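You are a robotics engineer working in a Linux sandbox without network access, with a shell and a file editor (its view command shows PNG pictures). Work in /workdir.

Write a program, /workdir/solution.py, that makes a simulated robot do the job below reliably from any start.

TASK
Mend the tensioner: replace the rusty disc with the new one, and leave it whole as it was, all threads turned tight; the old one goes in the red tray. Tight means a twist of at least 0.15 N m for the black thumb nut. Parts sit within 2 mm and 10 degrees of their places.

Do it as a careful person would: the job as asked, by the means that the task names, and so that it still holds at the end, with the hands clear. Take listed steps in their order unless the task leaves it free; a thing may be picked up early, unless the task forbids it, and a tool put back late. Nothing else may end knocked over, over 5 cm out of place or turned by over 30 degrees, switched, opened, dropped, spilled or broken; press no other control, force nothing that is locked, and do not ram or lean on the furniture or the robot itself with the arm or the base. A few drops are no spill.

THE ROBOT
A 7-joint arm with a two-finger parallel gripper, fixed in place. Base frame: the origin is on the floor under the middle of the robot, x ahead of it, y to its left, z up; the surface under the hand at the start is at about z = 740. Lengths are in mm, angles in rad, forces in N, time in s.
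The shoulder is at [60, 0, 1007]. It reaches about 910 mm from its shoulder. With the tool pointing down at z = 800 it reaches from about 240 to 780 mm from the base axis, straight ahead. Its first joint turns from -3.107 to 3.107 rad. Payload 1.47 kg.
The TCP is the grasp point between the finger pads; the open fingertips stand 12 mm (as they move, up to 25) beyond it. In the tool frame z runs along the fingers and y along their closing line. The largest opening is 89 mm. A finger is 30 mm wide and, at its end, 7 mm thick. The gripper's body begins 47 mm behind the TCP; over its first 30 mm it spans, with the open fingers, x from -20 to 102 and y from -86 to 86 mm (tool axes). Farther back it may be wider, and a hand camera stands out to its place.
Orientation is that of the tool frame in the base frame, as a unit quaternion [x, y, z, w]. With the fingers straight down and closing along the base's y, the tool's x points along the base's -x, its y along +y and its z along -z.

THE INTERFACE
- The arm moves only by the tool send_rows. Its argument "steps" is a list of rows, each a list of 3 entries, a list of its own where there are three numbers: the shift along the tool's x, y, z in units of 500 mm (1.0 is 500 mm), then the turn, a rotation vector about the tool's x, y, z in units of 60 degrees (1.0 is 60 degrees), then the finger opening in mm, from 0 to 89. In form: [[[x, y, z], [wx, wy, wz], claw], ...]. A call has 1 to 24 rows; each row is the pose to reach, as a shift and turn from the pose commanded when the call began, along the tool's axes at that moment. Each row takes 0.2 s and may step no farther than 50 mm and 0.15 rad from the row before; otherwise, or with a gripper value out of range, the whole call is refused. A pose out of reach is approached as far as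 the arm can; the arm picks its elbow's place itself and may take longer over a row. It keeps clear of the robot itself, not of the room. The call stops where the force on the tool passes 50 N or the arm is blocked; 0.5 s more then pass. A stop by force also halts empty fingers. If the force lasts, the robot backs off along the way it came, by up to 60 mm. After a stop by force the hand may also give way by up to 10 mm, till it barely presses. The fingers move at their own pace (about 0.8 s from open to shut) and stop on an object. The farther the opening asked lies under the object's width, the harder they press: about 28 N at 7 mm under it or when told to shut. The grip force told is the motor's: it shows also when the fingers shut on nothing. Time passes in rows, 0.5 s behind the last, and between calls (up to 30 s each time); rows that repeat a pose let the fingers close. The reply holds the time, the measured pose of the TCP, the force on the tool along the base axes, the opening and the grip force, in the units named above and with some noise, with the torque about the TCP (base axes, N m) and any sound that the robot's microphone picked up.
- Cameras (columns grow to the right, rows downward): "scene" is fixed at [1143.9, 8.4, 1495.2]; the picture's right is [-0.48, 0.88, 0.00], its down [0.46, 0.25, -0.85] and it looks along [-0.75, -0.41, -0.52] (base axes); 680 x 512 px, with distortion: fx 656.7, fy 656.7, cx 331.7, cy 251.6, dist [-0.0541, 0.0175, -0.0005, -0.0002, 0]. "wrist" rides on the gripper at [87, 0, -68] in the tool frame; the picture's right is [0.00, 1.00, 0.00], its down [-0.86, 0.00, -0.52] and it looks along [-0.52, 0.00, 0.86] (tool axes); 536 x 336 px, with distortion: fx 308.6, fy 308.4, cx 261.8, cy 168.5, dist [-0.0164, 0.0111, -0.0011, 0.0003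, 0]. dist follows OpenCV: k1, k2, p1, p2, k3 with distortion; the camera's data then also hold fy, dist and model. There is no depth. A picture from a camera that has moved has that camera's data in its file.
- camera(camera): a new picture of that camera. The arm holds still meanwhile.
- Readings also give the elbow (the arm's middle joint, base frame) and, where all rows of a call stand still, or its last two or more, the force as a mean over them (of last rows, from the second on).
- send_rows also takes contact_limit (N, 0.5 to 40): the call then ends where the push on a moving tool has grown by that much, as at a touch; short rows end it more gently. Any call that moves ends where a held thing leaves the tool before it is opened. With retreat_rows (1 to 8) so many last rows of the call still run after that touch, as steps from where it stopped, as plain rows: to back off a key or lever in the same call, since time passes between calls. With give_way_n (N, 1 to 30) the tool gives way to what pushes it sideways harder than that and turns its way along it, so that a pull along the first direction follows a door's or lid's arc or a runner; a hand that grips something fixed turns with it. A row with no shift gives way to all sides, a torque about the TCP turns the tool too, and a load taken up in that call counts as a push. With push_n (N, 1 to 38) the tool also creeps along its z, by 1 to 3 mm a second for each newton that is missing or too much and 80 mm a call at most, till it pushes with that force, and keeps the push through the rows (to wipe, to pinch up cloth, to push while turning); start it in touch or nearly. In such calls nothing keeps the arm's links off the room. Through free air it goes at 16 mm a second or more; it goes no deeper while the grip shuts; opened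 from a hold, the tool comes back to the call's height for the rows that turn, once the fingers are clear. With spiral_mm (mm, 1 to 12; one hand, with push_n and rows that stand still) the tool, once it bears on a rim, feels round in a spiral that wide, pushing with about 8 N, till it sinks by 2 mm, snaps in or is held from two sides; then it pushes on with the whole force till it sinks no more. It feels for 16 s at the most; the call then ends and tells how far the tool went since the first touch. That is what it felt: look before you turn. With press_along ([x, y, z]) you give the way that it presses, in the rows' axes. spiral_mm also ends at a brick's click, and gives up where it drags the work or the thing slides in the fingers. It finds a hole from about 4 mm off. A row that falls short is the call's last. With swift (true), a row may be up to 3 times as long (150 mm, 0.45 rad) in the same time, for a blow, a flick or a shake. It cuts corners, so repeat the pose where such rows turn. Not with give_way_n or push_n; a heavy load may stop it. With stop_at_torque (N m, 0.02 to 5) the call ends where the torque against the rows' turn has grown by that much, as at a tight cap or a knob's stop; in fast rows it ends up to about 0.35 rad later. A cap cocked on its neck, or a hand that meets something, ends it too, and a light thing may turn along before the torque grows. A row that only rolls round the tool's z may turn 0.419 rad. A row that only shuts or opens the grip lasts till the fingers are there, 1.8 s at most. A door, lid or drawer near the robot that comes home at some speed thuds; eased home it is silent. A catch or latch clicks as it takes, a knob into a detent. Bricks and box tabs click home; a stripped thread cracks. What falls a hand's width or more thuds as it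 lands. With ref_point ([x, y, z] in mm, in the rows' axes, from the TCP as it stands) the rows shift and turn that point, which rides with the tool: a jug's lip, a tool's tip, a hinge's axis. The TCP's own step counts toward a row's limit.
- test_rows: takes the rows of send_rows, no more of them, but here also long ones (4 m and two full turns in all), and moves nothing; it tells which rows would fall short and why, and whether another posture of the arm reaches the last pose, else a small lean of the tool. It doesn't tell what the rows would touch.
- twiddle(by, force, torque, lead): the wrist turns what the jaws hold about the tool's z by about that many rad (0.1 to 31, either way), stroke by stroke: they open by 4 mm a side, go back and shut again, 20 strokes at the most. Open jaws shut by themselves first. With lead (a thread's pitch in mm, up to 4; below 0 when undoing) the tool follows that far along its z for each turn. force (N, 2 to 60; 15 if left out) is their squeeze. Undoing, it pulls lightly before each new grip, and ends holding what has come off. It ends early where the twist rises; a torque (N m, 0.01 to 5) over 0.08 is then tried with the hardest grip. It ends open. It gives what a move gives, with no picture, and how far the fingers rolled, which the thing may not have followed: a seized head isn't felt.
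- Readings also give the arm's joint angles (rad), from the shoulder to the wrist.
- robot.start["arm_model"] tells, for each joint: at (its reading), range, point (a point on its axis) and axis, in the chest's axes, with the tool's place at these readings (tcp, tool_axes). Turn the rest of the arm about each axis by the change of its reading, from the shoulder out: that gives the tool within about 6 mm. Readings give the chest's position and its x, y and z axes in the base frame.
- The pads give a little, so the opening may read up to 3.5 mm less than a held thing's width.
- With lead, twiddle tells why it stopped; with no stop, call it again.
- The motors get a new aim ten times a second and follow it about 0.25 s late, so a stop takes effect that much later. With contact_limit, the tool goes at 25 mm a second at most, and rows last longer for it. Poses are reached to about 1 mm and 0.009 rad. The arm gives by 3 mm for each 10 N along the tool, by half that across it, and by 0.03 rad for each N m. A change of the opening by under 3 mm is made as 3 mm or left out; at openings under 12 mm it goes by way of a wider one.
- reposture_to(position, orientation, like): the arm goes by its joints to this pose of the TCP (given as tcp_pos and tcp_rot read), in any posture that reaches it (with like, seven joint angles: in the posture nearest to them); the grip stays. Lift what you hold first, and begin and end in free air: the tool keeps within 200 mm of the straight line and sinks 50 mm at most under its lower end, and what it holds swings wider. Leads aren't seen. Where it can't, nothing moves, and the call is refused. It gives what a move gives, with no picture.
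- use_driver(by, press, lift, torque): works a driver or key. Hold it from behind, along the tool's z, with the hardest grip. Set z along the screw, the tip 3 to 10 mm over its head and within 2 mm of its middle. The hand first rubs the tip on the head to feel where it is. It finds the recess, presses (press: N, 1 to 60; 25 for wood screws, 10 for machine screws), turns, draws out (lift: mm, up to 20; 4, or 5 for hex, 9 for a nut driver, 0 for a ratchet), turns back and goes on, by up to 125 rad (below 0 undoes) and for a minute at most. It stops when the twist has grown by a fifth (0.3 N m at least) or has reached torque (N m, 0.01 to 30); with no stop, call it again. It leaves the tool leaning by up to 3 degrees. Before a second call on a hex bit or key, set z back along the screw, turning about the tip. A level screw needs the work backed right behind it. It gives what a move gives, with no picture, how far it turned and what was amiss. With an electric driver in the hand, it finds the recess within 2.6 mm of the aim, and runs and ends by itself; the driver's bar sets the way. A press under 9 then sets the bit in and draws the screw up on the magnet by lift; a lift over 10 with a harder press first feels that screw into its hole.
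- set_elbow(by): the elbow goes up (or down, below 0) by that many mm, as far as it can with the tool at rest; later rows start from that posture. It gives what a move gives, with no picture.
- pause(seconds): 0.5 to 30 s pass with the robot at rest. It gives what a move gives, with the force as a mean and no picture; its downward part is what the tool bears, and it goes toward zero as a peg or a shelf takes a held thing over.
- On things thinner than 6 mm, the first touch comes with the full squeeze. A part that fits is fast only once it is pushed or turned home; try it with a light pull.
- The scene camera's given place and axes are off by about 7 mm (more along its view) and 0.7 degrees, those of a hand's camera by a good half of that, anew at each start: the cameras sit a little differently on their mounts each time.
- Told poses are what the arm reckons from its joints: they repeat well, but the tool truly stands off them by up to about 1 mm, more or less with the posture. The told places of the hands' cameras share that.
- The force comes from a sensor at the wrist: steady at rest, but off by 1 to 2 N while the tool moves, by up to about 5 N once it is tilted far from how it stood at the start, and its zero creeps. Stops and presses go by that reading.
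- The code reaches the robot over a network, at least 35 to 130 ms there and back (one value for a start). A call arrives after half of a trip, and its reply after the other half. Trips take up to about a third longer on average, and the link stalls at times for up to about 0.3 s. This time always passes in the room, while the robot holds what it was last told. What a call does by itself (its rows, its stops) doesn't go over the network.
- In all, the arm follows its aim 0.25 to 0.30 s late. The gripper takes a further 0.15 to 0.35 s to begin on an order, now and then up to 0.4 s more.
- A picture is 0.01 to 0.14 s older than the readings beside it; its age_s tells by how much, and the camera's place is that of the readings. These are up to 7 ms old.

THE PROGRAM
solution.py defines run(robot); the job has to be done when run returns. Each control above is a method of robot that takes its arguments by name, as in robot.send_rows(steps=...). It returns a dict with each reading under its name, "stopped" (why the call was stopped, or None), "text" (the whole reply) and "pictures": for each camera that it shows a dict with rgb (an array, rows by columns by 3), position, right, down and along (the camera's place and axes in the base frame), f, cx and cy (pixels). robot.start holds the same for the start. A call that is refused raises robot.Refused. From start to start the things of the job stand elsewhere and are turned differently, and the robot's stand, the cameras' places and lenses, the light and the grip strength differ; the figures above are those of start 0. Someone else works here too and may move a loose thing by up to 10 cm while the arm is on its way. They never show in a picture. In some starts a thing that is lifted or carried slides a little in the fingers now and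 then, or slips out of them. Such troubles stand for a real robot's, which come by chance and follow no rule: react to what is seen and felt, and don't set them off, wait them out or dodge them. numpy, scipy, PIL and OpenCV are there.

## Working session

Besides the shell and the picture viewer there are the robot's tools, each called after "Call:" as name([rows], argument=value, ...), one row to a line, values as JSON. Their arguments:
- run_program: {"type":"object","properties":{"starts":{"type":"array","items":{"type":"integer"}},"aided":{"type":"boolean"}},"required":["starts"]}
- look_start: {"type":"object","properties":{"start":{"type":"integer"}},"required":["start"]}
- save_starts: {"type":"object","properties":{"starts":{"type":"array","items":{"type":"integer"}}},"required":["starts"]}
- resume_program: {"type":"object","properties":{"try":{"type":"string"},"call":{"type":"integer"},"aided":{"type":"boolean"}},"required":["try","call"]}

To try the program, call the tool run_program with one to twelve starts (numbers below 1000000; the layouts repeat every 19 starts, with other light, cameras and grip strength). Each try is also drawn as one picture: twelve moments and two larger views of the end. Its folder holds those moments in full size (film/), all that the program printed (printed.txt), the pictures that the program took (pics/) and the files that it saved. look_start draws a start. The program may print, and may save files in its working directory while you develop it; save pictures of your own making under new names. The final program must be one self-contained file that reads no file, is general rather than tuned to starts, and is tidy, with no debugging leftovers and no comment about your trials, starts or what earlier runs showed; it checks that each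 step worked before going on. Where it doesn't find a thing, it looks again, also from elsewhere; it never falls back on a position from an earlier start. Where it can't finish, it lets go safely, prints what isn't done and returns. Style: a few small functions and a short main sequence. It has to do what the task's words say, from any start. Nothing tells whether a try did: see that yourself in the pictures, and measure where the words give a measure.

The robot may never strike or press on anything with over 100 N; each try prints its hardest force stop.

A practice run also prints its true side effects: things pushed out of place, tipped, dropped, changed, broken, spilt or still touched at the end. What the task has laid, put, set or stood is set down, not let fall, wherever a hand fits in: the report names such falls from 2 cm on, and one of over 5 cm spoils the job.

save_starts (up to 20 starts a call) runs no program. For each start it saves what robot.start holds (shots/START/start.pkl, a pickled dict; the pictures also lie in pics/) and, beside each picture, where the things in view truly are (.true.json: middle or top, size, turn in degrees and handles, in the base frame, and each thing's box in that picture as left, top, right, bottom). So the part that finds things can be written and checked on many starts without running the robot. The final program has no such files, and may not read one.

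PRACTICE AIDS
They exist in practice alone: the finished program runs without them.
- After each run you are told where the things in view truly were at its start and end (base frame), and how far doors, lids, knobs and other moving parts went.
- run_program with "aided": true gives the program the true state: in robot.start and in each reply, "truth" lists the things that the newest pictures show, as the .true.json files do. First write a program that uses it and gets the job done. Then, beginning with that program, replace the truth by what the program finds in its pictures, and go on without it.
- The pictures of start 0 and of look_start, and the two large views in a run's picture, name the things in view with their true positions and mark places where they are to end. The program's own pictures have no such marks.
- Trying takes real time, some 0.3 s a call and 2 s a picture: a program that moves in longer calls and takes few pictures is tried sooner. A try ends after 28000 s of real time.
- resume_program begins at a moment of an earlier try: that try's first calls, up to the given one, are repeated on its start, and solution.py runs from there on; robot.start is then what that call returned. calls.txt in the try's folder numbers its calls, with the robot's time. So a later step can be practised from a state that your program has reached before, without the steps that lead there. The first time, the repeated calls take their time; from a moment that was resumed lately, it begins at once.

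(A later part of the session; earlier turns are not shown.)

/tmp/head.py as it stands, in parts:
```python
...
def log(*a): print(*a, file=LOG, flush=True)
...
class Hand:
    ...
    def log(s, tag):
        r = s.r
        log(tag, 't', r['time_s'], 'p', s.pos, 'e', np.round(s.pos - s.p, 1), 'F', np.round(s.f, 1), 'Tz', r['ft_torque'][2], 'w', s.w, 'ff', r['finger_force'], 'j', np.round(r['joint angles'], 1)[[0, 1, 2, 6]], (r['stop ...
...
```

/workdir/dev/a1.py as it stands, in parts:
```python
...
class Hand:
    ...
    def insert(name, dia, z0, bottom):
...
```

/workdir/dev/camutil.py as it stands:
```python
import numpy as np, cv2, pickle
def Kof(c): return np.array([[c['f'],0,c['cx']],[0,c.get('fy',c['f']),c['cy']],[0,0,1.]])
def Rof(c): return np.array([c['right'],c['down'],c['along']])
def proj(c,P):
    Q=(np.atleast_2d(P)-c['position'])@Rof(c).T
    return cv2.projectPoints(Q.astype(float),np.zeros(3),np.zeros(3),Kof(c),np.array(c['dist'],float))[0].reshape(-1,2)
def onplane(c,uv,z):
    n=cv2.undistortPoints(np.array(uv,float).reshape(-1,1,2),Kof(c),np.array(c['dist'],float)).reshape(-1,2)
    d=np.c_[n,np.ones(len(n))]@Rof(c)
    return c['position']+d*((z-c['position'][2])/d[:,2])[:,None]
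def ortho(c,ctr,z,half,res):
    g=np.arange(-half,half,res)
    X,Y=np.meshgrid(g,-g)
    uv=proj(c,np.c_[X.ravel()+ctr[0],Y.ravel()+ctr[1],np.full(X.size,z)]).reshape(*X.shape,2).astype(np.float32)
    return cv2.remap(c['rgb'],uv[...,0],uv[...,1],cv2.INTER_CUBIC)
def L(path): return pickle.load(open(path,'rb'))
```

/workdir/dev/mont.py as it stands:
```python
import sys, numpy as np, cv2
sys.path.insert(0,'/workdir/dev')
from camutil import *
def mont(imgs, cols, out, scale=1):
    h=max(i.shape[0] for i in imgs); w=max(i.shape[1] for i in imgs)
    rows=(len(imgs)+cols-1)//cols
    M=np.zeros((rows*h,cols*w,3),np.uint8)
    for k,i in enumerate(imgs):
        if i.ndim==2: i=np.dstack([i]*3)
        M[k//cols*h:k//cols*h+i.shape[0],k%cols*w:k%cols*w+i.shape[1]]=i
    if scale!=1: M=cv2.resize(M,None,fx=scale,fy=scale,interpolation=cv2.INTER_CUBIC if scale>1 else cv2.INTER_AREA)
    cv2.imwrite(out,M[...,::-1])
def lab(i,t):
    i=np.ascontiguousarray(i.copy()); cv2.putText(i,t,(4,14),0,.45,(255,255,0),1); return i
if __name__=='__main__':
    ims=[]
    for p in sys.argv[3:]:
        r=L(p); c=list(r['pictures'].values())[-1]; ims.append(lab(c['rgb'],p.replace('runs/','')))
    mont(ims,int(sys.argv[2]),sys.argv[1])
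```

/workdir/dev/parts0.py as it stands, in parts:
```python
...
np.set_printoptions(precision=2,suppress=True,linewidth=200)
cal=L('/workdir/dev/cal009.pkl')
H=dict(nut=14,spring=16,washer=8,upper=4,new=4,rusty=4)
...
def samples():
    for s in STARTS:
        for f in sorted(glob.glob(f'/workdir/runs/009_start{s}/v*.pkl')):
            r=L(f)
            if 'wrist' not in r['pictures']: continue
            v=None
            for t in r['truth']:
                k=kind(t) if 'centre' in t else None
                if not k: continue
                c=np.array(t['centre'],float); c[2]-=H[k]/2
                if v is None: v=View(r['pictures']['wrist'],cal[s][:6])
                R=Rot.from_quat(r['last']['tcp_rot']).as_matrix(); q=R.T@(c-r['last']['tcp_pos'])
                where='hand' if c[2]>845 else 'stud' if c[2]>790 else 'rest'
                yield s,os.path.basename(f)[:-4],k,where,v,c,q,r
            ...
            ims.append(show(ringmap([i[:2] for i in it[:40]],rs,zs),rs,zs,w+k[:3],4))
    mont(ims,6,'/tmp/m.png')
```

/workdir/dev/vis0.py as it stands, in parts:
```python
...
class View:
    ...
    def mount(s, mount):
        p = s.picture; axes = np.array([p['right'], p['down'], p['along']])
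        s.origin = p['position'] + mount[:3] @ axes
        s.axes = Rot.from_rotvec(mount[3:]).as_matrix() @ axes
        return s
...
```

```bash
cd /workdir && grep -v "   stop" runs/011_start7/log.txt | sed "s/('disc', \[6..., 1..., 800.0\], [0-9.]*, .), //; s/the commanded pos.*one//" | cut -c1-200 | tail -n +5
```

```text
down t 175.8 p [623.4 145.2 862.7] e [ 0.4 -0.8  0. ] F [-0.5  0.   0. ] Tz 0.0 w 28.1 ff 28.2 j [ 0.3  0.5 -0.1 -0.4] stopped in row 3: the force on the tool changed by as much as was asked; the comm
down t 177.0 p [623.4 145.3 862.6] e [ 0.4 -0.7  0. ] F [-0.6  0.1  0.2] Tz 0.0 w 28.1 ff 28.3 j [ 0.3  0.5 -0.1 -0.4] stopped in row 3: the force on the tool changed by as much as was asked; the comm
   truth seated [('disc', [624.0, 146.0, 843.0], 69.0, 0), ('disc', [515.0, 63.0, 742.0], -110.0, 180)] tcp [623.4 145.3 862.6]
   truth repick [('disc', [623.0, 146.0, 800.0], 58.0, 0), ('disc', [515.0, 63.0, 742.0], -110.0, 180)] tcp [515.7  60.9 820. ]
   truth low [('disc', [623.0, 146.0, 800.0], 58.0, 0), ('disc', [515.0, 63.0, 742.0], -110.0, 180)] tcp [516.1  61.5 764.2]
grip t 188.8 p [515.8  61.8 764.7] e [ 0.8 -1.2 -0.2] F [ 0.2 -0.2  0. ] Tz -0.01 w 28.1 ff 27.6 j [-0.1  0.3  0.2 -2.2] 
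TEST upper (1.2, 0) from [-0.4 -0.6] to [ -0.7  -0.7 -10.2] [ 0.7 -0.1 -0.3] True
   truth test [('disc', [623.0, 146.0, 800.0], 58.0, 0), ('disc', [621.0, 147.0, 864.0], -103.0, 180)] tcp [622.2 146.  886.3]
TEST upper (-1.2, 0) from [-2.2 -0.7] to [-1.9 -0.2 -1.8] [-0.8  0.   0.1] False
TEST    spiral 5.0 [ -1.7  -0.6 -39.8] [-1.3  0.3  3.1] stopped in row 2: it sank and bears again, or is held from two sides;  [-0.5, -0.1, -38.3]
   truth test [('disc', [623.0, 146.0, 800.0], 58.0, 0), ('disc', [623.0, 146.0, 864.0], -103.0, 180)] tcp [624.3 145.  886.7]
TEST upper (0, 2) from [0.2 3.1] to [-0.3  3.3  0. ] [-0.1 -0.2  0.9] False
TEST    spiral 8.4 [ -1.4  -0.1 -39.7] [-0.2 -0.1  5. ] stopped in row 2: it sank and bears again, or is held from two sides;  [-1.1, -3.5, -39.7]
   truth test [('disc', [623.0, 146.0, 800.0], 58.0, 0), ('disc', [623.0, 147.0, 864.0], -103.0, 179)] tcp [624.3 145.8 886.6]
TEST upper (2.5, 0) from [ 2.4 -0. ] to [ 2.1  0.9 -0.2] [-0.2 -0.3  0.5] False
TEST    spiral 8.8 [ -1.2  -0.4 -40. ] [-0.5 -0.3  5.1] stopped in row 2: it sank and bears again, or is held from two sides;  [1.6, -3.2, -39.8]
   truth test [('disc', [623.0, 146.0, 800.0], 59.0, 0), ('disc', [622.0, 146.0, 865.0], -103.0, 179)] tcp [623.3 144.6 886.7]
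TEST upper (-2.5, 0) from [-2.5 -0.5] to [-1.6 -0.2 -1.7] [-0.6  0.   0.3] False
TEST    spiral 4.7 [ -1.5  -1.  -40.2] [-1.2 -0.   2.7] stopped in row 2: it sank and bears again, or is held from two sides;  [-1.1, -0.4, -38.5]
   truth test [('disc', [623.0, 146.0, 800.0], 59.0, 0), ('disc', [622.0, 146.0, 865.0], -103.0, 179)] tcp [623.3 144.6 887.2]
TEST upper (0, -2.5) from [ 0.2 -2.6] to [-0.4 -1.1 -8.6] [3.  0.9 1.1] True
   truth test [('disc', [623.0, 146.0, 800.0], 59.0, 0), ('disc', [620.0, 145.0, 864.0], -103.0, 179)] tcp [620.8 144.1 886.7]
down t 254.4 p [623.4 145.8 826.8] e [ 0.4 -0.2  0. ] F [ 0.8 -1.2  0.3] Tz 0.0 w 28.1 ff 27.9 j [-0.   0.5  0.3 -2.2] stopped in row 13: the force on the tool changed by as much as was asked; the com
   truth seated [('disc', [623.0, 146.0, 800.0], 59.0, 1), ('disc', [623.0, 147.0, 804.0], -103.0, 179)] tcp [623.4 145.8 826.8]
   truth repick [('brass p', [515.0, 119.0, 744.0], -104.0, 0)] tcp [515.2 117.8 818.6]
   truth low [('brass p', [515.0, 119.0, 744.0], -104.0, 0)] tcp [516.5 118.8 764.9]
grip t 263.5 p [516.5 118.9 766.1] e [ 1.5 -0.1  0.5] F [ 0.  -0.1 -0.1] Tz 0.0 w 22.4 ff 27.8 j [-0.1  0.4  0.3 -2.1] 
TEST brass pressure washer (1.2, 0) from [ 1.5 -0.5] to [-0.1 -0.4 -7.5] [ 2.8 -1.4  0.8] True
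   truth test [('brass p', [620.0, 148.0, 868.0], -104.0, 0)] tcp [621.  146.7 889.8]
TEST brass pressure washer (-1.2, 0) from [-0.9 -0.8] to [-1.6 -0.4 -8.4] [ 0.  -0.3 -0.3] True
   truth test [('brass p', [622.0, 146.0, 868.0], -104.0, 0)] tcp [623.1 144.7 889.4]
TEST brass pressure washer (0, 2) from [0.1 1.4] to [-0.5  0.8 -1.8] [-0.3 -0.7  0. ] False
TEST    spiral 4.6 [ -1.2  -0.  -35.9] [-0.5 -1.3  2.9] stopped in row 2: it sank and bears again, or is held from two sides;  [0.0, -1.2, -34.3]
   truth test [('brass p', [622.0, 146.0, 867.0], -104.0, 0)] tcp [623.4 145.2 888.5]
TEST brass pressure washer (2.5, 0) from [ 3.  -0.3] to [ 2.3 -0.1 -0.5] [-0.1 -0.2  0.3] False
TEST    spiral 7.7 [ -1.5  -0.8 -35.9] [-0.8  0.1  4.9] stopped in row 2: it sank and bears again, or is held from two sides;  [2.2, -3.3, -35.5]
   truth test [('brass p', [622.0, 146.0, 867.0], -103.0, 1)] tcp [623.2 143.9 888.1]
TEST brass pressure washer (-2.5, 0) from [-2.4 -0.8] to [-2.2 -0.4 -2.2] [-0.6  0.  -0.2] False
TEST    spiral 4.7 [ -1.7  -0.6 -36. ] [-1.6  0.2  3. ] stopped in row 2: it sank and bears again, or is held from two sides;  [-0.5, 0.0, -34.0]
   truth test [('brass p', [623.0, 145.0, 866.0], -103.0, 0)] tcp [623.8 143.8 888.1]
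TEST brass pressure washer (0, -2.5) from [-0.3 -3.5] to [-0.8 -1.2 -8.7] [3.9 1.6 1. ] True
   truth test [('brass p', [620.0, 145.0, 867.0], -103.0, 0)] tcp [621.3 143.5 887.9]
down t 318.3 p [623.6 145.3 832.2] e [ 0.6 -0.7  0. ] F [ 0.3 -0.9  0.2] Tz -0.01 w 22.4 ff 28.1 j [-0.1  0.5  0.4 -2.2] stopped in row 12: the force on the tool changed by as much as was asked; the c
   truth seated [('brass p', [623.0, 147.0, 810.0], -103.0, 0)] tcp [623.6 145.3 832.2]
   truth repick [('cone sp', [515.0, 175.0, 748.0], -98.0, 0)] tcp [516.1 173.7 819.2]
   truth low [('cone sp', [515.0, 175.0, 748.0], -98.0, 0)] tcp [516.1 175.5 765. ]
grip t 327.2 p [516.1 175.5 765.3] e [ 1.1  0.5 -0.4] F [ 0.1 -0.2 -0.1] Tz -0.01 w 19.2 ff 28.0 j [-0.   0.4  0.4 -2.1] 
TEST cone spring (1.2, 0) from [ 0.4 -1.1] to [  0.1  -1.1 -10. ] [ 0.2  0.1 -0.5] True
   truth test [('cone sp', [621.0, 146.0, 871.0], -104.0, 0)] tcp [622.1 145.3 888.1]
TEST cone spring (-1.2, 0) from [-1.7 -0.6] to [-1.6 -0.4 -3.4] [-0.5  0.2 -0.6] False
TEST    spiral 8.9 [ -0.5  -1.5 -27.5] [-2.4  0.1  5.6] stopped in row 2: it sank and bears again, or is held from two sides;  [-1.5, -0.6, 0.2]
   truth test [('cone sp', [620.0, 145.0, 870.0], -104.0, 1)] tcp [620.4 143.2 887.2]
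TEST cone spring (0, 2) from [0.4 0.6] to [ 0.3  0.3 -2.8] [-0.4 -0.5 -0.1] False
TEST    spiral 3.9 [  0.3   0.1 -27.7] [-0.8 -1.5  3.2] stopped in row 2: it sank and bears again, or is held from two sides;  [-0.2, -0.3, -24.9]
   truth test [('cone sp', [621.0, 146.0, 870.0], -104.0, 1)] tcp [621.6 144.7 886.8]
TEST cone spring (2.5, 0) from [ 2.5 -0.6] to [ 0.7 -0.7 -9.5] [ 2.5 -1.4  0.6] True
   truth test [('cone sp', [619.0, 148.0, 870.0], -104.0, 1)] tcp [619.3 146.5 887.4]
TEST cone spring (-2.5, 0) from [-2.6 -0.5] to [-1.5 -0.1 -2.6] [-0.7 -0.1  0.1] False
TEST    spiral 4.0 [ -1.1  -0.7 -28. ] [-2.   0.   3.2] stopped in row 2: it sank and bears again, or is held from two sides;  [-1.0, -0.1, -25.5]
   truth test [('cone sp', [622.0, 145.0, 870.0], -103.0, 1)] tcp [622.8 144.4 886.9]
TEST cone spring (0, -2.5) from [ 0.2 -2.6] to [ -0.1  -1.5 -10.2] [2.  1.5 0.2] True
   truth test [('cone sp', [620.0, 144.0, 870.0], -103.0, 1)] tcp [620.1 143.4 887.3]
down t 380.9 p [622.6 146.1 839.6] e [-0.4  0.1  0. ] F [ 0.4 -0.1  0.4] Tz 0.0 w 19.2 ff 28.2 j [-0.1  0.5  0.4 -2.1] stopped in row 10: the force on the tool changed by as much as was asked; the com
   truth seated [('cone sp', [622.0, 147.0, 822.0], -103.0, 1)] tcp [622.6 146.1 839.6]
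   truth repick [('black t', [515.0, 230.0, 747.0], 121.0, 0)] tcp [514.4 230.8 818.6]
   truth low [('black t', [515.0, 230.0, 747.0], 121.0, 0)] tcp [516.1 231.3 764.7]
grip t 390.1 p [515.9 231.  765.7] e [0.9 1.  0.3] F [-0.1 -0.1 -0.4] Tz -0.01 w 25.9 ff 25.9 j [ 0.   0.5  0.5 -2. ] 
TEST black thumb nut (1.2, 0) from [ 1.8 -0.5] to [-0.5 -0.5 -6.3] [ 0.4 -0.2  0.4] False
   truth test [('black t', [622.0, 146.0, 870.0], 108.0, 1)] tcp [622.6 144.5 888.1]
TEST black thumb nut (-1.2, 0) from [-2.8 -0.6] to [-2.4 -0.6 -0.8] [0.1 0.  0.4] False
TEST    spiral 7.1 [ 1.1 -2.4 -6.6] [-0.4 -0.6  6.8] stopped in row 2: it sank and bears again, or is held from two sides;  [-4.4, 0.3, -6.1]
   truth test [('black t', [620.0, 146.0, 870.0], 108.0, 1)] tcp [620.5 145.3 887.9]
TEST black thumb nut (0, 2) from [0.4 1.8] to [ 0.5  1.6 -1. ] [ 0.2 -0.1  0. ] False
TEST    spiral 10.4 [-11.4  -4.2  -4.6] [0.1 0.2 6.9] None [5.5, -11.7, -3.5]
   truth test [('black t', [625.0, 136.0, 864.0], 108.0, 1)] tcp [625.2 135.4 881.8]
TEST black thumb nut (2.5, 0) from [ 5.7 -3.2] to [ 5.4 -3.  -1.3] [-0.3 -0.4  0.1] False
TEST    spiral 5.5 [ 3.3 -4.7 -7.1] [-0.4 -1.2  6.5] stopped in row 2: it sank and bears again, or is held from two sides;  [0.2, -2.9, -5.8]
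   truth test [('black t', [617.0, 145.0, 871.0], 107.0, 0)] tcp [617.4 144.1 888. ]
TEST black thumb nut (-2.5, 0) from [-2.4  0.7] to [-3.7  0.9 -2.5] [0.7 0.  0.1] False
TEST    spiral 7.9 [ -9.2   3.5 -12.9] [ 0.8 -0.7  6.4] stopped in row 2: it sank and bears again, or is held from two sides;  [4.9, -1.2, -9.6]
   truth test [('black t', [632.0, 145.0, 871.0], 108.0, 2)] tcp [633.2 144.6 887.7]
TEST black thumb nut (0, -2.5) from [ 0.4 -2.4] to [-0.7 -1.6 -1.8] [ 0.1 -0.1  0.2] False
TEST    spiral 7.8 [-7.3 -8.2 -3.9] [ 0.6 -0.   6.9] None [1.2, -9.5, -1.9]
   truth test [('black t', [620.0, 139.0, 865.0], 107.0, 2)] tcp [620.3 138.9 882.3]
SHORT t 460.6 p [619.4 150.3 886.9] e [-3.6  4.3 -5.8] F [ 0.2 -0.2 -0.7] Tz -0.02 w 25.9 ff 26.0 j [-0.1  0.5  0.4 -2.1] 
```

```bash
cd /workdir && cat > dev/p1_see.py <<'E'
"""Mend the thread tensioner: take it apart, swap the rusty disc for the new one and build it up again.

Lengths are in mm and angles in rad. The place of a part is the middle of its underside.
"""
from typing import NamedTuple

import cv2
import numpy as np
from scipy.optimize import least_squares
from scipy.spatial.transform import Rotation

UP = np.array([0., 0., 1.])
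SHOULDER = np.array([60., 0., 1007.])
TABLE_Z = 740.

# A rim is an arc round an upright axis: radius, height, first and last angle (degrees from the side that
# faces the camera), and how many samples it gets; a negative count asks for no edge there.
# A tint is log red/green, log blue/green and log brightness, each relative to the table.


class Part(NamedTuple):
    name: str
    width: float
    height: float
    seat: float     # height of its underside over the table when it is in place
    grip: float     # height of the fingertips over its underside when it is taken off the stud
    tint: tuple
    rims: tuple


DOME = ((14, 1, 0, 345, 28), (4.1, 4, 0, 330, 12))
NUT = Part('thumb nut', 26, 14, 90, 2, (-.06, .01, -.75),
           ((13, 14, 90, 270, 20), (13, 2, -70, 70, 14), (4.1, 14, 0, 330, 10)))
SPRING = Part('cone spring', 19, 16, 74, 1.5, (-.04, .01, -.4),
              ((9.3, 1, -90, 90, 16), (7, 15, 90, 270, 16), (7.5, 8, -80, 80, 10),
               (11.5, 0, -90, 90, -16), (9, 16, 90, 270, -16)))
WASHER = Part('brass washer', 22, 8, 66, 1.5, (.17, -.68, -.1),
              ((11, 8, 0, 345, 24), (11, .5, -70, 70, 10), (4.1, 8, 0, 330, 10)))
UPPER = Part('upper disc', 28, 4, 62, .7, (-.12, .08, -.75),
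             ((13.8, 3.5, 0, 345, 28), (7.5, 3, -80, 80, 6), (3, 2, 0, 330, 10)))
RUSTY = Part('rusty disc', 28, 4, 58, -3, (.38, -.42, -.55), DOME)
NEW = Part('new disc', 28, 4, 58, -3, (-.01, .04, .3), DOME)

STUD_TOP = 102
FLANGE = ((15.9, 32.4, -100, 100, 30),)
STUD_TIP = ((2.1, STUD_TOP, 0, 330, 8),)
GREEN, RED, WOOD = (-.2, -.06, -.4), (.72, -.03, -.6), (.14, -.2, 0.)


def square(half, step):
    """A level grid of points round the origin."""
    ticks = np.arange(-half, half + step / 2, step)
    return np.stack(np.meshgrid(ticks, ticks, [0.]), -1)[:, :, 0]


def level(angle):
    return np.stack([np.cos(angle), np.sin(angle), 0 * angle], -1)


class View:
    """A picture with the pose of its camera."""

    def __init__(self, picture, mount=np.zeros(6)):
        self.picture = picture
        tone = cv2.GaussianBlur(np.log(picture['rgb'].astype(np.float32) + 12), (0, 0), .7)
        self.slopes = [cv2.Sobel(tone, -1, dx, 1 - dx, scale=1 / 8) for dx in (1, 0)]
        tint = cv2.GaussianBlur(tone, (0, 0), .8) @ np.float32([[1, 0, 0], [-1, -1, 1], [0, 1, 0]])
        self.tint = tint - np.median(tint, (0, 1))
        self.remount(mount)

    def remount(self, mount):
        """Correct the told camera pose by a shift and a turn in the camera's own axes."""
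        axes = np.array([self.picture[key] for key in ('right', 'down', 'along')])
        self.origin = self.picture['position'] + mount[:3] @ axes
        self.axes = Rotation.from_rotvec(mount[3:6]).as_matrix() @ axes
        return self

    def pixels(self, points):
        lens = self.picture
        k1, k2, p1, p2, k3 = lens['dist']
        seen = (points - self.origin) @ self.axes.T
        x, y = (np.clip(seen[..., k] / np.maximum(seen[..., 2], 1), -1.3, 1.3) for k in (0, 1))
        r = x * x + y * y
        swell = 1 + r * (k1 + r * (k2 + r * k3)) + 2 * p1 * y + 2 * p2 * x
        return np.stack([lens['cx'] + lens['f'] * (x * swell + p2 * r),
                         lens['cy'] + lens['fy'] * (y * swell + p1 * r)], -1)

    def read(self, image, points, outside=0.):
        """The image's values at a two-dimensional array of points."""
        return cv2.remap(image, self.pixels(points).astype(np.float32), None, cv2.INTER_LINEAR,
                         borderValue=(outside,) * 4)

    def tints(self, points):
        return self.read(self.tint, points, outside=9.)

    def match(self, places, rims):
        """How well the picture's edges follow the rims, for each of the places."""
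        radius, height, angle, sign = np.array([(r, h, a, np.sign(n)) for r, h, first, last, n in rims
                                                for a in np.radians(np.linspace(first, last, abs(n)))]).T
        to_camera = self.origin - places
        angle = angle + np.arctan2(to_camera[:, 1], to_camera[:, 0])[:, None]
        points = places[:, None] + radius[:, None] * level(angle) + height[:, None] * UP
        run = self.pixels(points + .1 * level(angle + np.pi / 2)) - self.pixels(points)
        run /= np.linalg.norm(run, axis=-1, keepdims=True) + 1e-9
        du, dv = (self.read(slope, points) for slope in self.slopes)
        across = np.linalg.norm(du * run[..., 1:] - dv * run[..., :1], axis=-1)
        along = np.linalg.norm(du * run[..., :1] + dv * run[..., 1:], axis=-1)
        return np.log1p(np.maximum(across - along, 0) / .05) @ sign / np.sum(sign > 0)

    def fit(self, place, rims, span):
        """The best place for the rims within span of a guess, and how well they match there."""
        for half, step in ((span, .6), (.6, .2), (.2, .1)):
            places = place + square(half, step).reshape(-1, 3)
            scores = self.match(places, rims)
            place = places[scores.argmax()]
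        return place, scores.max()


def unlike(tints, tint):
    """Distance between tints; up to 1 they count as the same."""
    slack = .05 + .25 * np.hypot(*tint[:2])
    return np.linalg.norm((tints - tint) / [slack, slack, .7], axis=-1)
E
cat > dev/ev.py <<'E'
import sys,os,glob,pickle,json; sys.path.insert(0,'/workdir/dev')
from p1_see import *
from mont import mont,lab
np.set_printoptions(precision=2,suppress=True,linewidth=200)
def L(path): return pickle.load(open(path,'rb'))
STARTS=(0,1,2,3,6,7,8,9,10,11,16,17)
cal=L('/workdir/dev/cal009.pkl')
def tr(r, name): return [t for t in r['truth'] if t['name'].startswith(name) and 'centre' in t]
def kind(t):
    n=t['name']
    return NUT if n.startswith('black') else SPRING if n.startswith('cone') else WASHER if n.startswith('brass') else RUSTY if n.startswith('rusty') else (UPPER if t['tilt']>90 else NEW) if n=='disc' else None
def pics(starts=STARTS):
    for s in starts:
        for f in sorted(glob.glob(f'/workdir/runs/009_start{s}/v*.pkl')):
            r=L(f)
            if 'wrist' in r['pictures']: yield s,os.path.basename(f)[:-4],View(r['pictures']['wrist'],cal[s][:6]),r
def parts(r):
    for t in r['truth']:
        k=kind(t) if 'centre' in t else None
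        if k:
            c=np.array(t['centre'],float); c[2]-=k.height/2
            R=Rotation.from_quat(r['last']['tcp_rot']).as_matrix()
            yield k,('hand' if c[2]>845 else 'stud' if c[2]>790 else 'rest'),c,R.T@(c-r['last']['tcp_pos']),R
def rep(k,x):
    x=np.array(x); print(k,len(x),'mean',x.mean(0),'sd',x.std(0),'min',x.min(0),'max',x.max(0))
E
cat > /tmp/a.py <<'E'
import sys; sys.path.insert(0,'/workdir/dev')
from ev import *
D={}
for s,f,v,r in pics():
    R=Rotation.from_quat(r['last']['tcp_rot']).as_matrix()
    if not tr(r,'green'): continue
    b=np.r_[cal[s][6:],740]; b0=np.array(tr(r,'green')[0]['centre'],float)
    if np.hypot(*(b-r['last']['tcp_pos'])[:2])>12 or r['last']['tcp_pos'][2]<880: continue
    fl,sc=v.fit(b,FLANGE,6); both,sc2=v.fit(b,FLANGE+STUD_TIP,6)
    D.setdefault('stud '+f,[]).append(np.r_[(R.T@(fl-b))[:2],sc,(R.T@(both-b))[:2],sc2])
    for k,w,c,q,R in parts(r):
        if w=='hand':
            c2,sc=v.fit(c,k.rims,4)
            D.setdefault('hand '+k.name,[]).append(np.r_[(R.T@(c2-r['last']['tcp_pos']))[1],(R.T@((c2-both)-(c-b0)))[:2],sc])
for k in sorted(D):
    if len(D[k])>3: rep(k,D[k])
E
python /tmp/a.py
```

```text
hand brass washer 19 mean [-0.   -0.13  0.14  1.61] sd [0.63 0.63 0.34 0.07] min [-1.18 -1.3  -0.46  1.5 ] max [1.13 0.82 0.77 1.72]
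hand cone spring 19 mean [-0.21  0.81  0.07  1.29] sd [0.68 0.58 0.47 0.14] min [-1.37 -0.4  -0.7   1.05] max [1.02 2.09 0.92 1.51]
hand new disc 11 mean [ 0.09  2.69 -0.35  1.43] sd [0.77 4.41 0.56 0.08] min [-1.22 -1.12 -1.23  1.3 ] max [ 1.23 13.    0.72  1.57]
hand rusty disc 11 mean [-0.03  0.33  0.16  1.45] sd [0.54 0.51 0.38 0.09] min [-0.82 -0.63 -0.69  1.33] max [0.86 1.06 0.96 1.59]
hand thumb nut 17 mean [-0.15  0.02  0.17  1.76] sd [0.66 0.66 0.37 0.17] min [-1.15 -1.2  -0.58  1.41] max [1.12 1.26 0.89 2.09]
hand upper disc 18 mean [-0.08 -0.4  -0.02  1.91] sd [0.58 0.53 0.42 0.04] min [-0.86 -1.83 -1.07  1.83] max [1.1  0.57 0.74 1.99]
stud v02_cal 12 mean [-0.17  0.07  2.34 -0.13  0.07  2.37] sd [0.12 0.23 0.1  0.1  0.23 0.09] min [-0.41 -0.41  2.1  -0.32 -0.36  2.17] max [0.   0.51 2.45 0.12 0.53 2.48]
stud v03_cal 12 mean [-0.21 -0.02  2.27 -0.17 -0.03  2.38] sd [0.16 0.12 0.08 0.17 0.09 0.07] min [-0.47 -0.37  2.13 -0.53 -0.29  2.25] max [0.   0.08 2.43 0.1  0.04 2.54]
stud v04_cal 12 mean [-0.1  -0.15  2.13 -0.15 -0.16  2.1 ] sd [0.22 0.27 0.07 0.16 0.27 0.07] min [-0.32 -0.83  2.02 -0.32 -0.82  2.01] max [0.45 0.14 2.28 0.25 0.12 2.22]
stud v06_lift 12 mean [-0.03  0.07  2.33  0.01  0.09  1.95] sd [0.31 0.2  0.1  0.38 0.2  0.07] min [-0.39 -0.19  2.1  -0.49 -0.12  1.83] max [0.82 0.58 2.43 1.04 0.61 2.09]
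stud v09_stud 12 mean [-0.11 -0.25  2.31 -0.1  -0.21  2.05] sd [0.43 0.51 0.09 0.43 0.48 0.06] min [-0.65 -1.34  2.08 -0.59 -1.27  1.92] max [0.78 0.8  2.4  0.78 0.8  2.14]
stud v10_lift 12 mean [-0.07  0.04  2.33 -0.07  0.09  1.98] sd [0.36 0.19 0.09 0.36 0.19 0.07] min [-0.5  -0.28  2.11 -0.5  -0.19  1.85] max [1.   0.52 2.44 1.03 0.62 2.1 ]
stud v13_stud 12 mean [-0.07 -0.03  2.31 -0.08 -0.01  2.07] sd [0.37 0.43 0.09 0.44 0.39 0.08] min [-0.71 -0.88  2.09 -0.9  -0.75  1.93] max [0.91 0.87 2.41 1.   0.83 2.19]
stud v14_lift 12 mean [-0.03  0.13  2.32 -0.05  0.12  1.94] sd [0.32 0.29 0.09 0.32 0.29 0.08] min [-0.39 -0.2   2.09 -0.49 -0.16  1.77] max [0.81 0.9  2.43 0.81 0.9  2.06]
stud v17_stud 12 mean [0.03 0.11 2.31 0.06 0.16 2.07] sd [0.31 0.26 0.1  0.34 0.25 0.08] min [-0.27 -0.19  2.07 -0.29 -0.22  1.9 ] max [0.9  0.87 2.41 0.9  0.87 2.16]
stud v18_lift 11 mean [-0.01  0.15  2.33 -0.08  0.15  1.92] sd [0.31 0.28 0.08 0.32 0.3  0.08] min [-0.35 -0.23  2.15 -0.35 -0.23  1.78] max [0.81 0.9  2.43 0.81 0.9  2.04]
stud v21_stud 11 mean [-0.09  0.06  2.31 -0.07  0.07  2.07] sd [0.35 0.24 0.08 0.37 0.22 0.07] min [-0.56 -0.31  2.14 -0.56 -0.27  1.96] max [0.85 0.67 2.41 0.94 0.64 2.18]
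stud v22_lift 11 mean [-0.09  0.18  2.35 -0.13  0.18  1.96] sd [0.43 0.21 0.09 0.42 0.22 0.08] min [-0.53  0.    2.16 -0.5  -0.01  1.81] max [1.1  0.8  2.45 1.   0.83 2.05]
stud v28_overstud 11 mean [-0.15 -0.09  2.38 -0.02 -0.09  2.23] sd [0.39 0.49 0.1  0.34 0.5  0.18] min [-0.7  -1.14  2.17 -0.56 -1.22  1.8 ] max [0.53 0.71 2.52 0.5  0.74 2.38]
stud v32_overstud 7 mean [0.07 0.02 2.3  0.07 0.07 2.03] sd [0.17 0.19 0.12 0.17 0.11 0.1 ] min [-0.26 -0.32  2.09 -0.2  -0.14  1.87] max [0.23 0.25 2.41 0.29 0.22 2.16]
stud v36_overstud 7 mean [-0.02  0.07  2.3  -0.04  0.11  2.05] sd [0.25 0.18 0.11 0.2  0.14 0.1 ] min [-0.37 -0.23  2.09 -0.37 -0.05  1.87] max [0.45 0.33 2.43 0.25 0.33 2.17]
stud v40_overstud 7 mean [-0.03  0.09  2.31  0.02  0.09  2.08] sd [0.18 0.13 0.11 0.11 0.13 0.09] min [-0.28 -0.14  2.1  -0.16 -0.11  1.93] max [0.22 0.28 2.41 0.22 0.23 2.2 ]
stud v44_overstud 5 mean [-0.    0.04  2.29  0.02  0.07  2.04] sd [0.05 0.1  0.12 0.07 0.07 0.09] min [-0.09 -0.1   2.09 -0.09  0.    1.92] max [0.06 0.2  2.4  0.14 0.18 2.13]
stud v50_end 5 mean [-0.3   0.15  2.04 -0.27  0.15  2.06] sd [0.19 0.2  0.09 0.25 0.18 0.1 ] min [-0.55 -0.12  1.94 -0.48 -0.18  1.93] max [0.   0.45 2.2  0.18 0.38 2.2 ]
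```

```bash
cd /workdir && python - <<'E'
s=open('dev/p1_see.py').read()
s=s.replace("""((9.3, 1, -90, 90, 16), (7, 15, 90, 270, 16), (7.5, 8, -80, 80, 10),
               (11.5, 0, -90, 90, -16), (9, 16, 90, 270, -16)))""","""((9.3, .3, -90, 90, 16), (7, 14.2, 90, 270, 16), (7.5, 7, -80, 80, 10),
               (11.5, -.7, -90, 90, -16), (9, 15.2, 90, 270, -16)))""")
s+='''

def face_unlike(view, part, places):
    """How far the tint differs from the part's where its face would be, for a grid of places."""
    face = .34 * part.width * level(np.arange(12) * np.pi / 6) + min(part.height, 9) * UP
    return unlike(np.median([view.tints(places + point) for point in face], 0), part.tint)
'''
open('dev/p1_see.py','w').write(s)
E
cat > /tmp/a.py <<'E'
import sys,time; sys.path.insert(0,'/workdir/dev')
from ev import *
D={}; FP=[]
t0=time.time()
for s,f,v,r in pics((0,2,3,10,11,17)):
    if not any(w in f for w in ('survey','v03','v21','tray2','newfar','v28','repick','v31','lost','end')): continue
    tcp=np.array(r['last']['tcp_pos']); ps=list(parts(r))
    if tcp[2]<870: continue
    for part in (NUT,SPRING,WASHER,UPPER,RUSTY,NEW):
        z={RUSTY.name:744,NEW.name:758}.get(part.name,740)
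        grid=np.r_[tcp[:2],z]+square(200,1.6)
        u=face_unlike(v,part,grid); P=grid[u<1.3]
        if not len(P): continue
        sc=np.concatenate([v.match(c,part.rims) for c in np.array_split(P,len(P)//3000+1)])
        true=[c for k,w,c,q,R in ps if k is part and w=='rest' and abs(c[2]-z)<1]
        for i in range(3):
            j=sc.argmax(); c,m=v.fit(P[j],part.rims,1.2); sc[np.linalg.norm(P-P[j],axis=1)<20]=-9
            uu=face_unlike(v,part,c[None,None])[0,0]
            if any(np.linalg.norm(c-t)<5 for t in true): D.setdefault(part.name+' true',[]).append([m,uu,np.linalg.norm(c-v.origin),i])
            else:
                D.setdefault(part.name+' false',[]).append([m,uu,np.linalg.norm(c-v.origin),i]); FP.append((m,part.name,uu,v,c))
print(time.time()-t0)
for k in sorted(D): rep(k,D[k])
ims=[]
for name in (NUT,SPRING,WASHER,UPPER,RUSTY,NEW):
    F=sorted([x for x in FP if x[1]==name.name],key=lambda x:-x[0])[:20:2]
    for m,n,uu,v,c in F:
        u=v.pixels(c+UP*4); im=cv2.getRectSubPix(v.picture['rgb'],(64,64),tuple(map(float,u)))
        ims.append(lab(cv2.resize(im,None,fx=2.4,fy=2.4),'%s %.2f %.1f'%(n[:5],m,uu)))
    ims+= [np.zeros((10,10,3),np.uint8)]*(10-len(F))
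mont(ims,10,'/tmp/m.png')
E
python /tmp/a.py
```

```text
99.11810803413391
brass washer false 49 mean [  0.58   1.11 325.85   1.16] sd [ 0.26  0.39 52.15  0.77] min [  0.14   0.39 232.1    0.  ] max [  1.17   1.77 405.56   2.  ]
brass washer true 20 mean [  1.26   0.84 276.54   0.6 ] sd [ 0.53  0.94 42.49  0.8 ] min [  0.52   0.09 229.75   0.  ] max [  2.27   2.59 400.15   2.  ]
cone spring false 130 mean [  0.68   0.89 310.31   1.02] sd [ 0.11  0.28 43.44  0.81] min [  0.52   0.16 234.69   0.  ] max [  1.15   1.37 422.75   2.  ]
cone spring true 8 mean [  0.8    0.41 271.55   0.75] sd [ 0.09  0.17 23.78  0.83] min [  0.63   0.22 240.08   0.  ] max [  0.94   0.66 319.32   2.  ]
new disc false 119 mean [  0.79   0.96 294.95   1.15] sd [ 0.23  0.39 48.67  0.77] min [  0.44   0.41 205.08   0.  ] max [  1.54   3.34 393.2    2.  ]
new disc true 19 mean [  1.61   0.54 271.18   0.05] sd [ 0.23  0.14 52.82  0.22] min [  0.81   0.13 209.88   0.  ] max [  1.89   0.73 378.87   1.  ]
rusty disc false 64 mean [  0.62   1.05 307.34   1.17] sd [ 0.22  0.43 55.34  0.76] min [  0.23   0.03 230.59   0.  ] max [  1.16   1.86 402.3    2.  ]
rusty disc true 11 mean [  1.28   0.3  290.36   0.  ] sd [ 0.06  0.04 57.53  0.  ] min [  1.19   0.24 227.95   0.  ] max [  1.4    0.36 372.31   0.  ]
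thumb nut false 124 mean [  0.92   0.95 300.49   1.1 ] sd [ 0.19  0.42 44.91  0.8 ] min [  0.56   0.18 232.75   0.  ] max [  1.79   2.66 396.86   2.  ]
thumb nut true 14 mean [  1.7    0.39 287.61   0.14] sd [ 0.29  0.22 22.    0.35] min [  1.13   0.11 254.46   0.  ] max [  1.96   0.95 349.59   1.  ]
upper disc false 116 mean [  0.77   1.18 296.85   1.08] sd [ 0.29  0.22 44.82  0.8 ] min [  0.23   0.42 230.69   0.  ] max [  1.67   1.67 428.87   2.  ]
upper disc true 10 mean [  1.54   0.52 259.26   0.1 ] sd [ 0.22  0.15 31.22  0.3 ] min [  1.18   0.2  222.48   0.  ] max [  1.82   0.68 316.62   1.  ]
```

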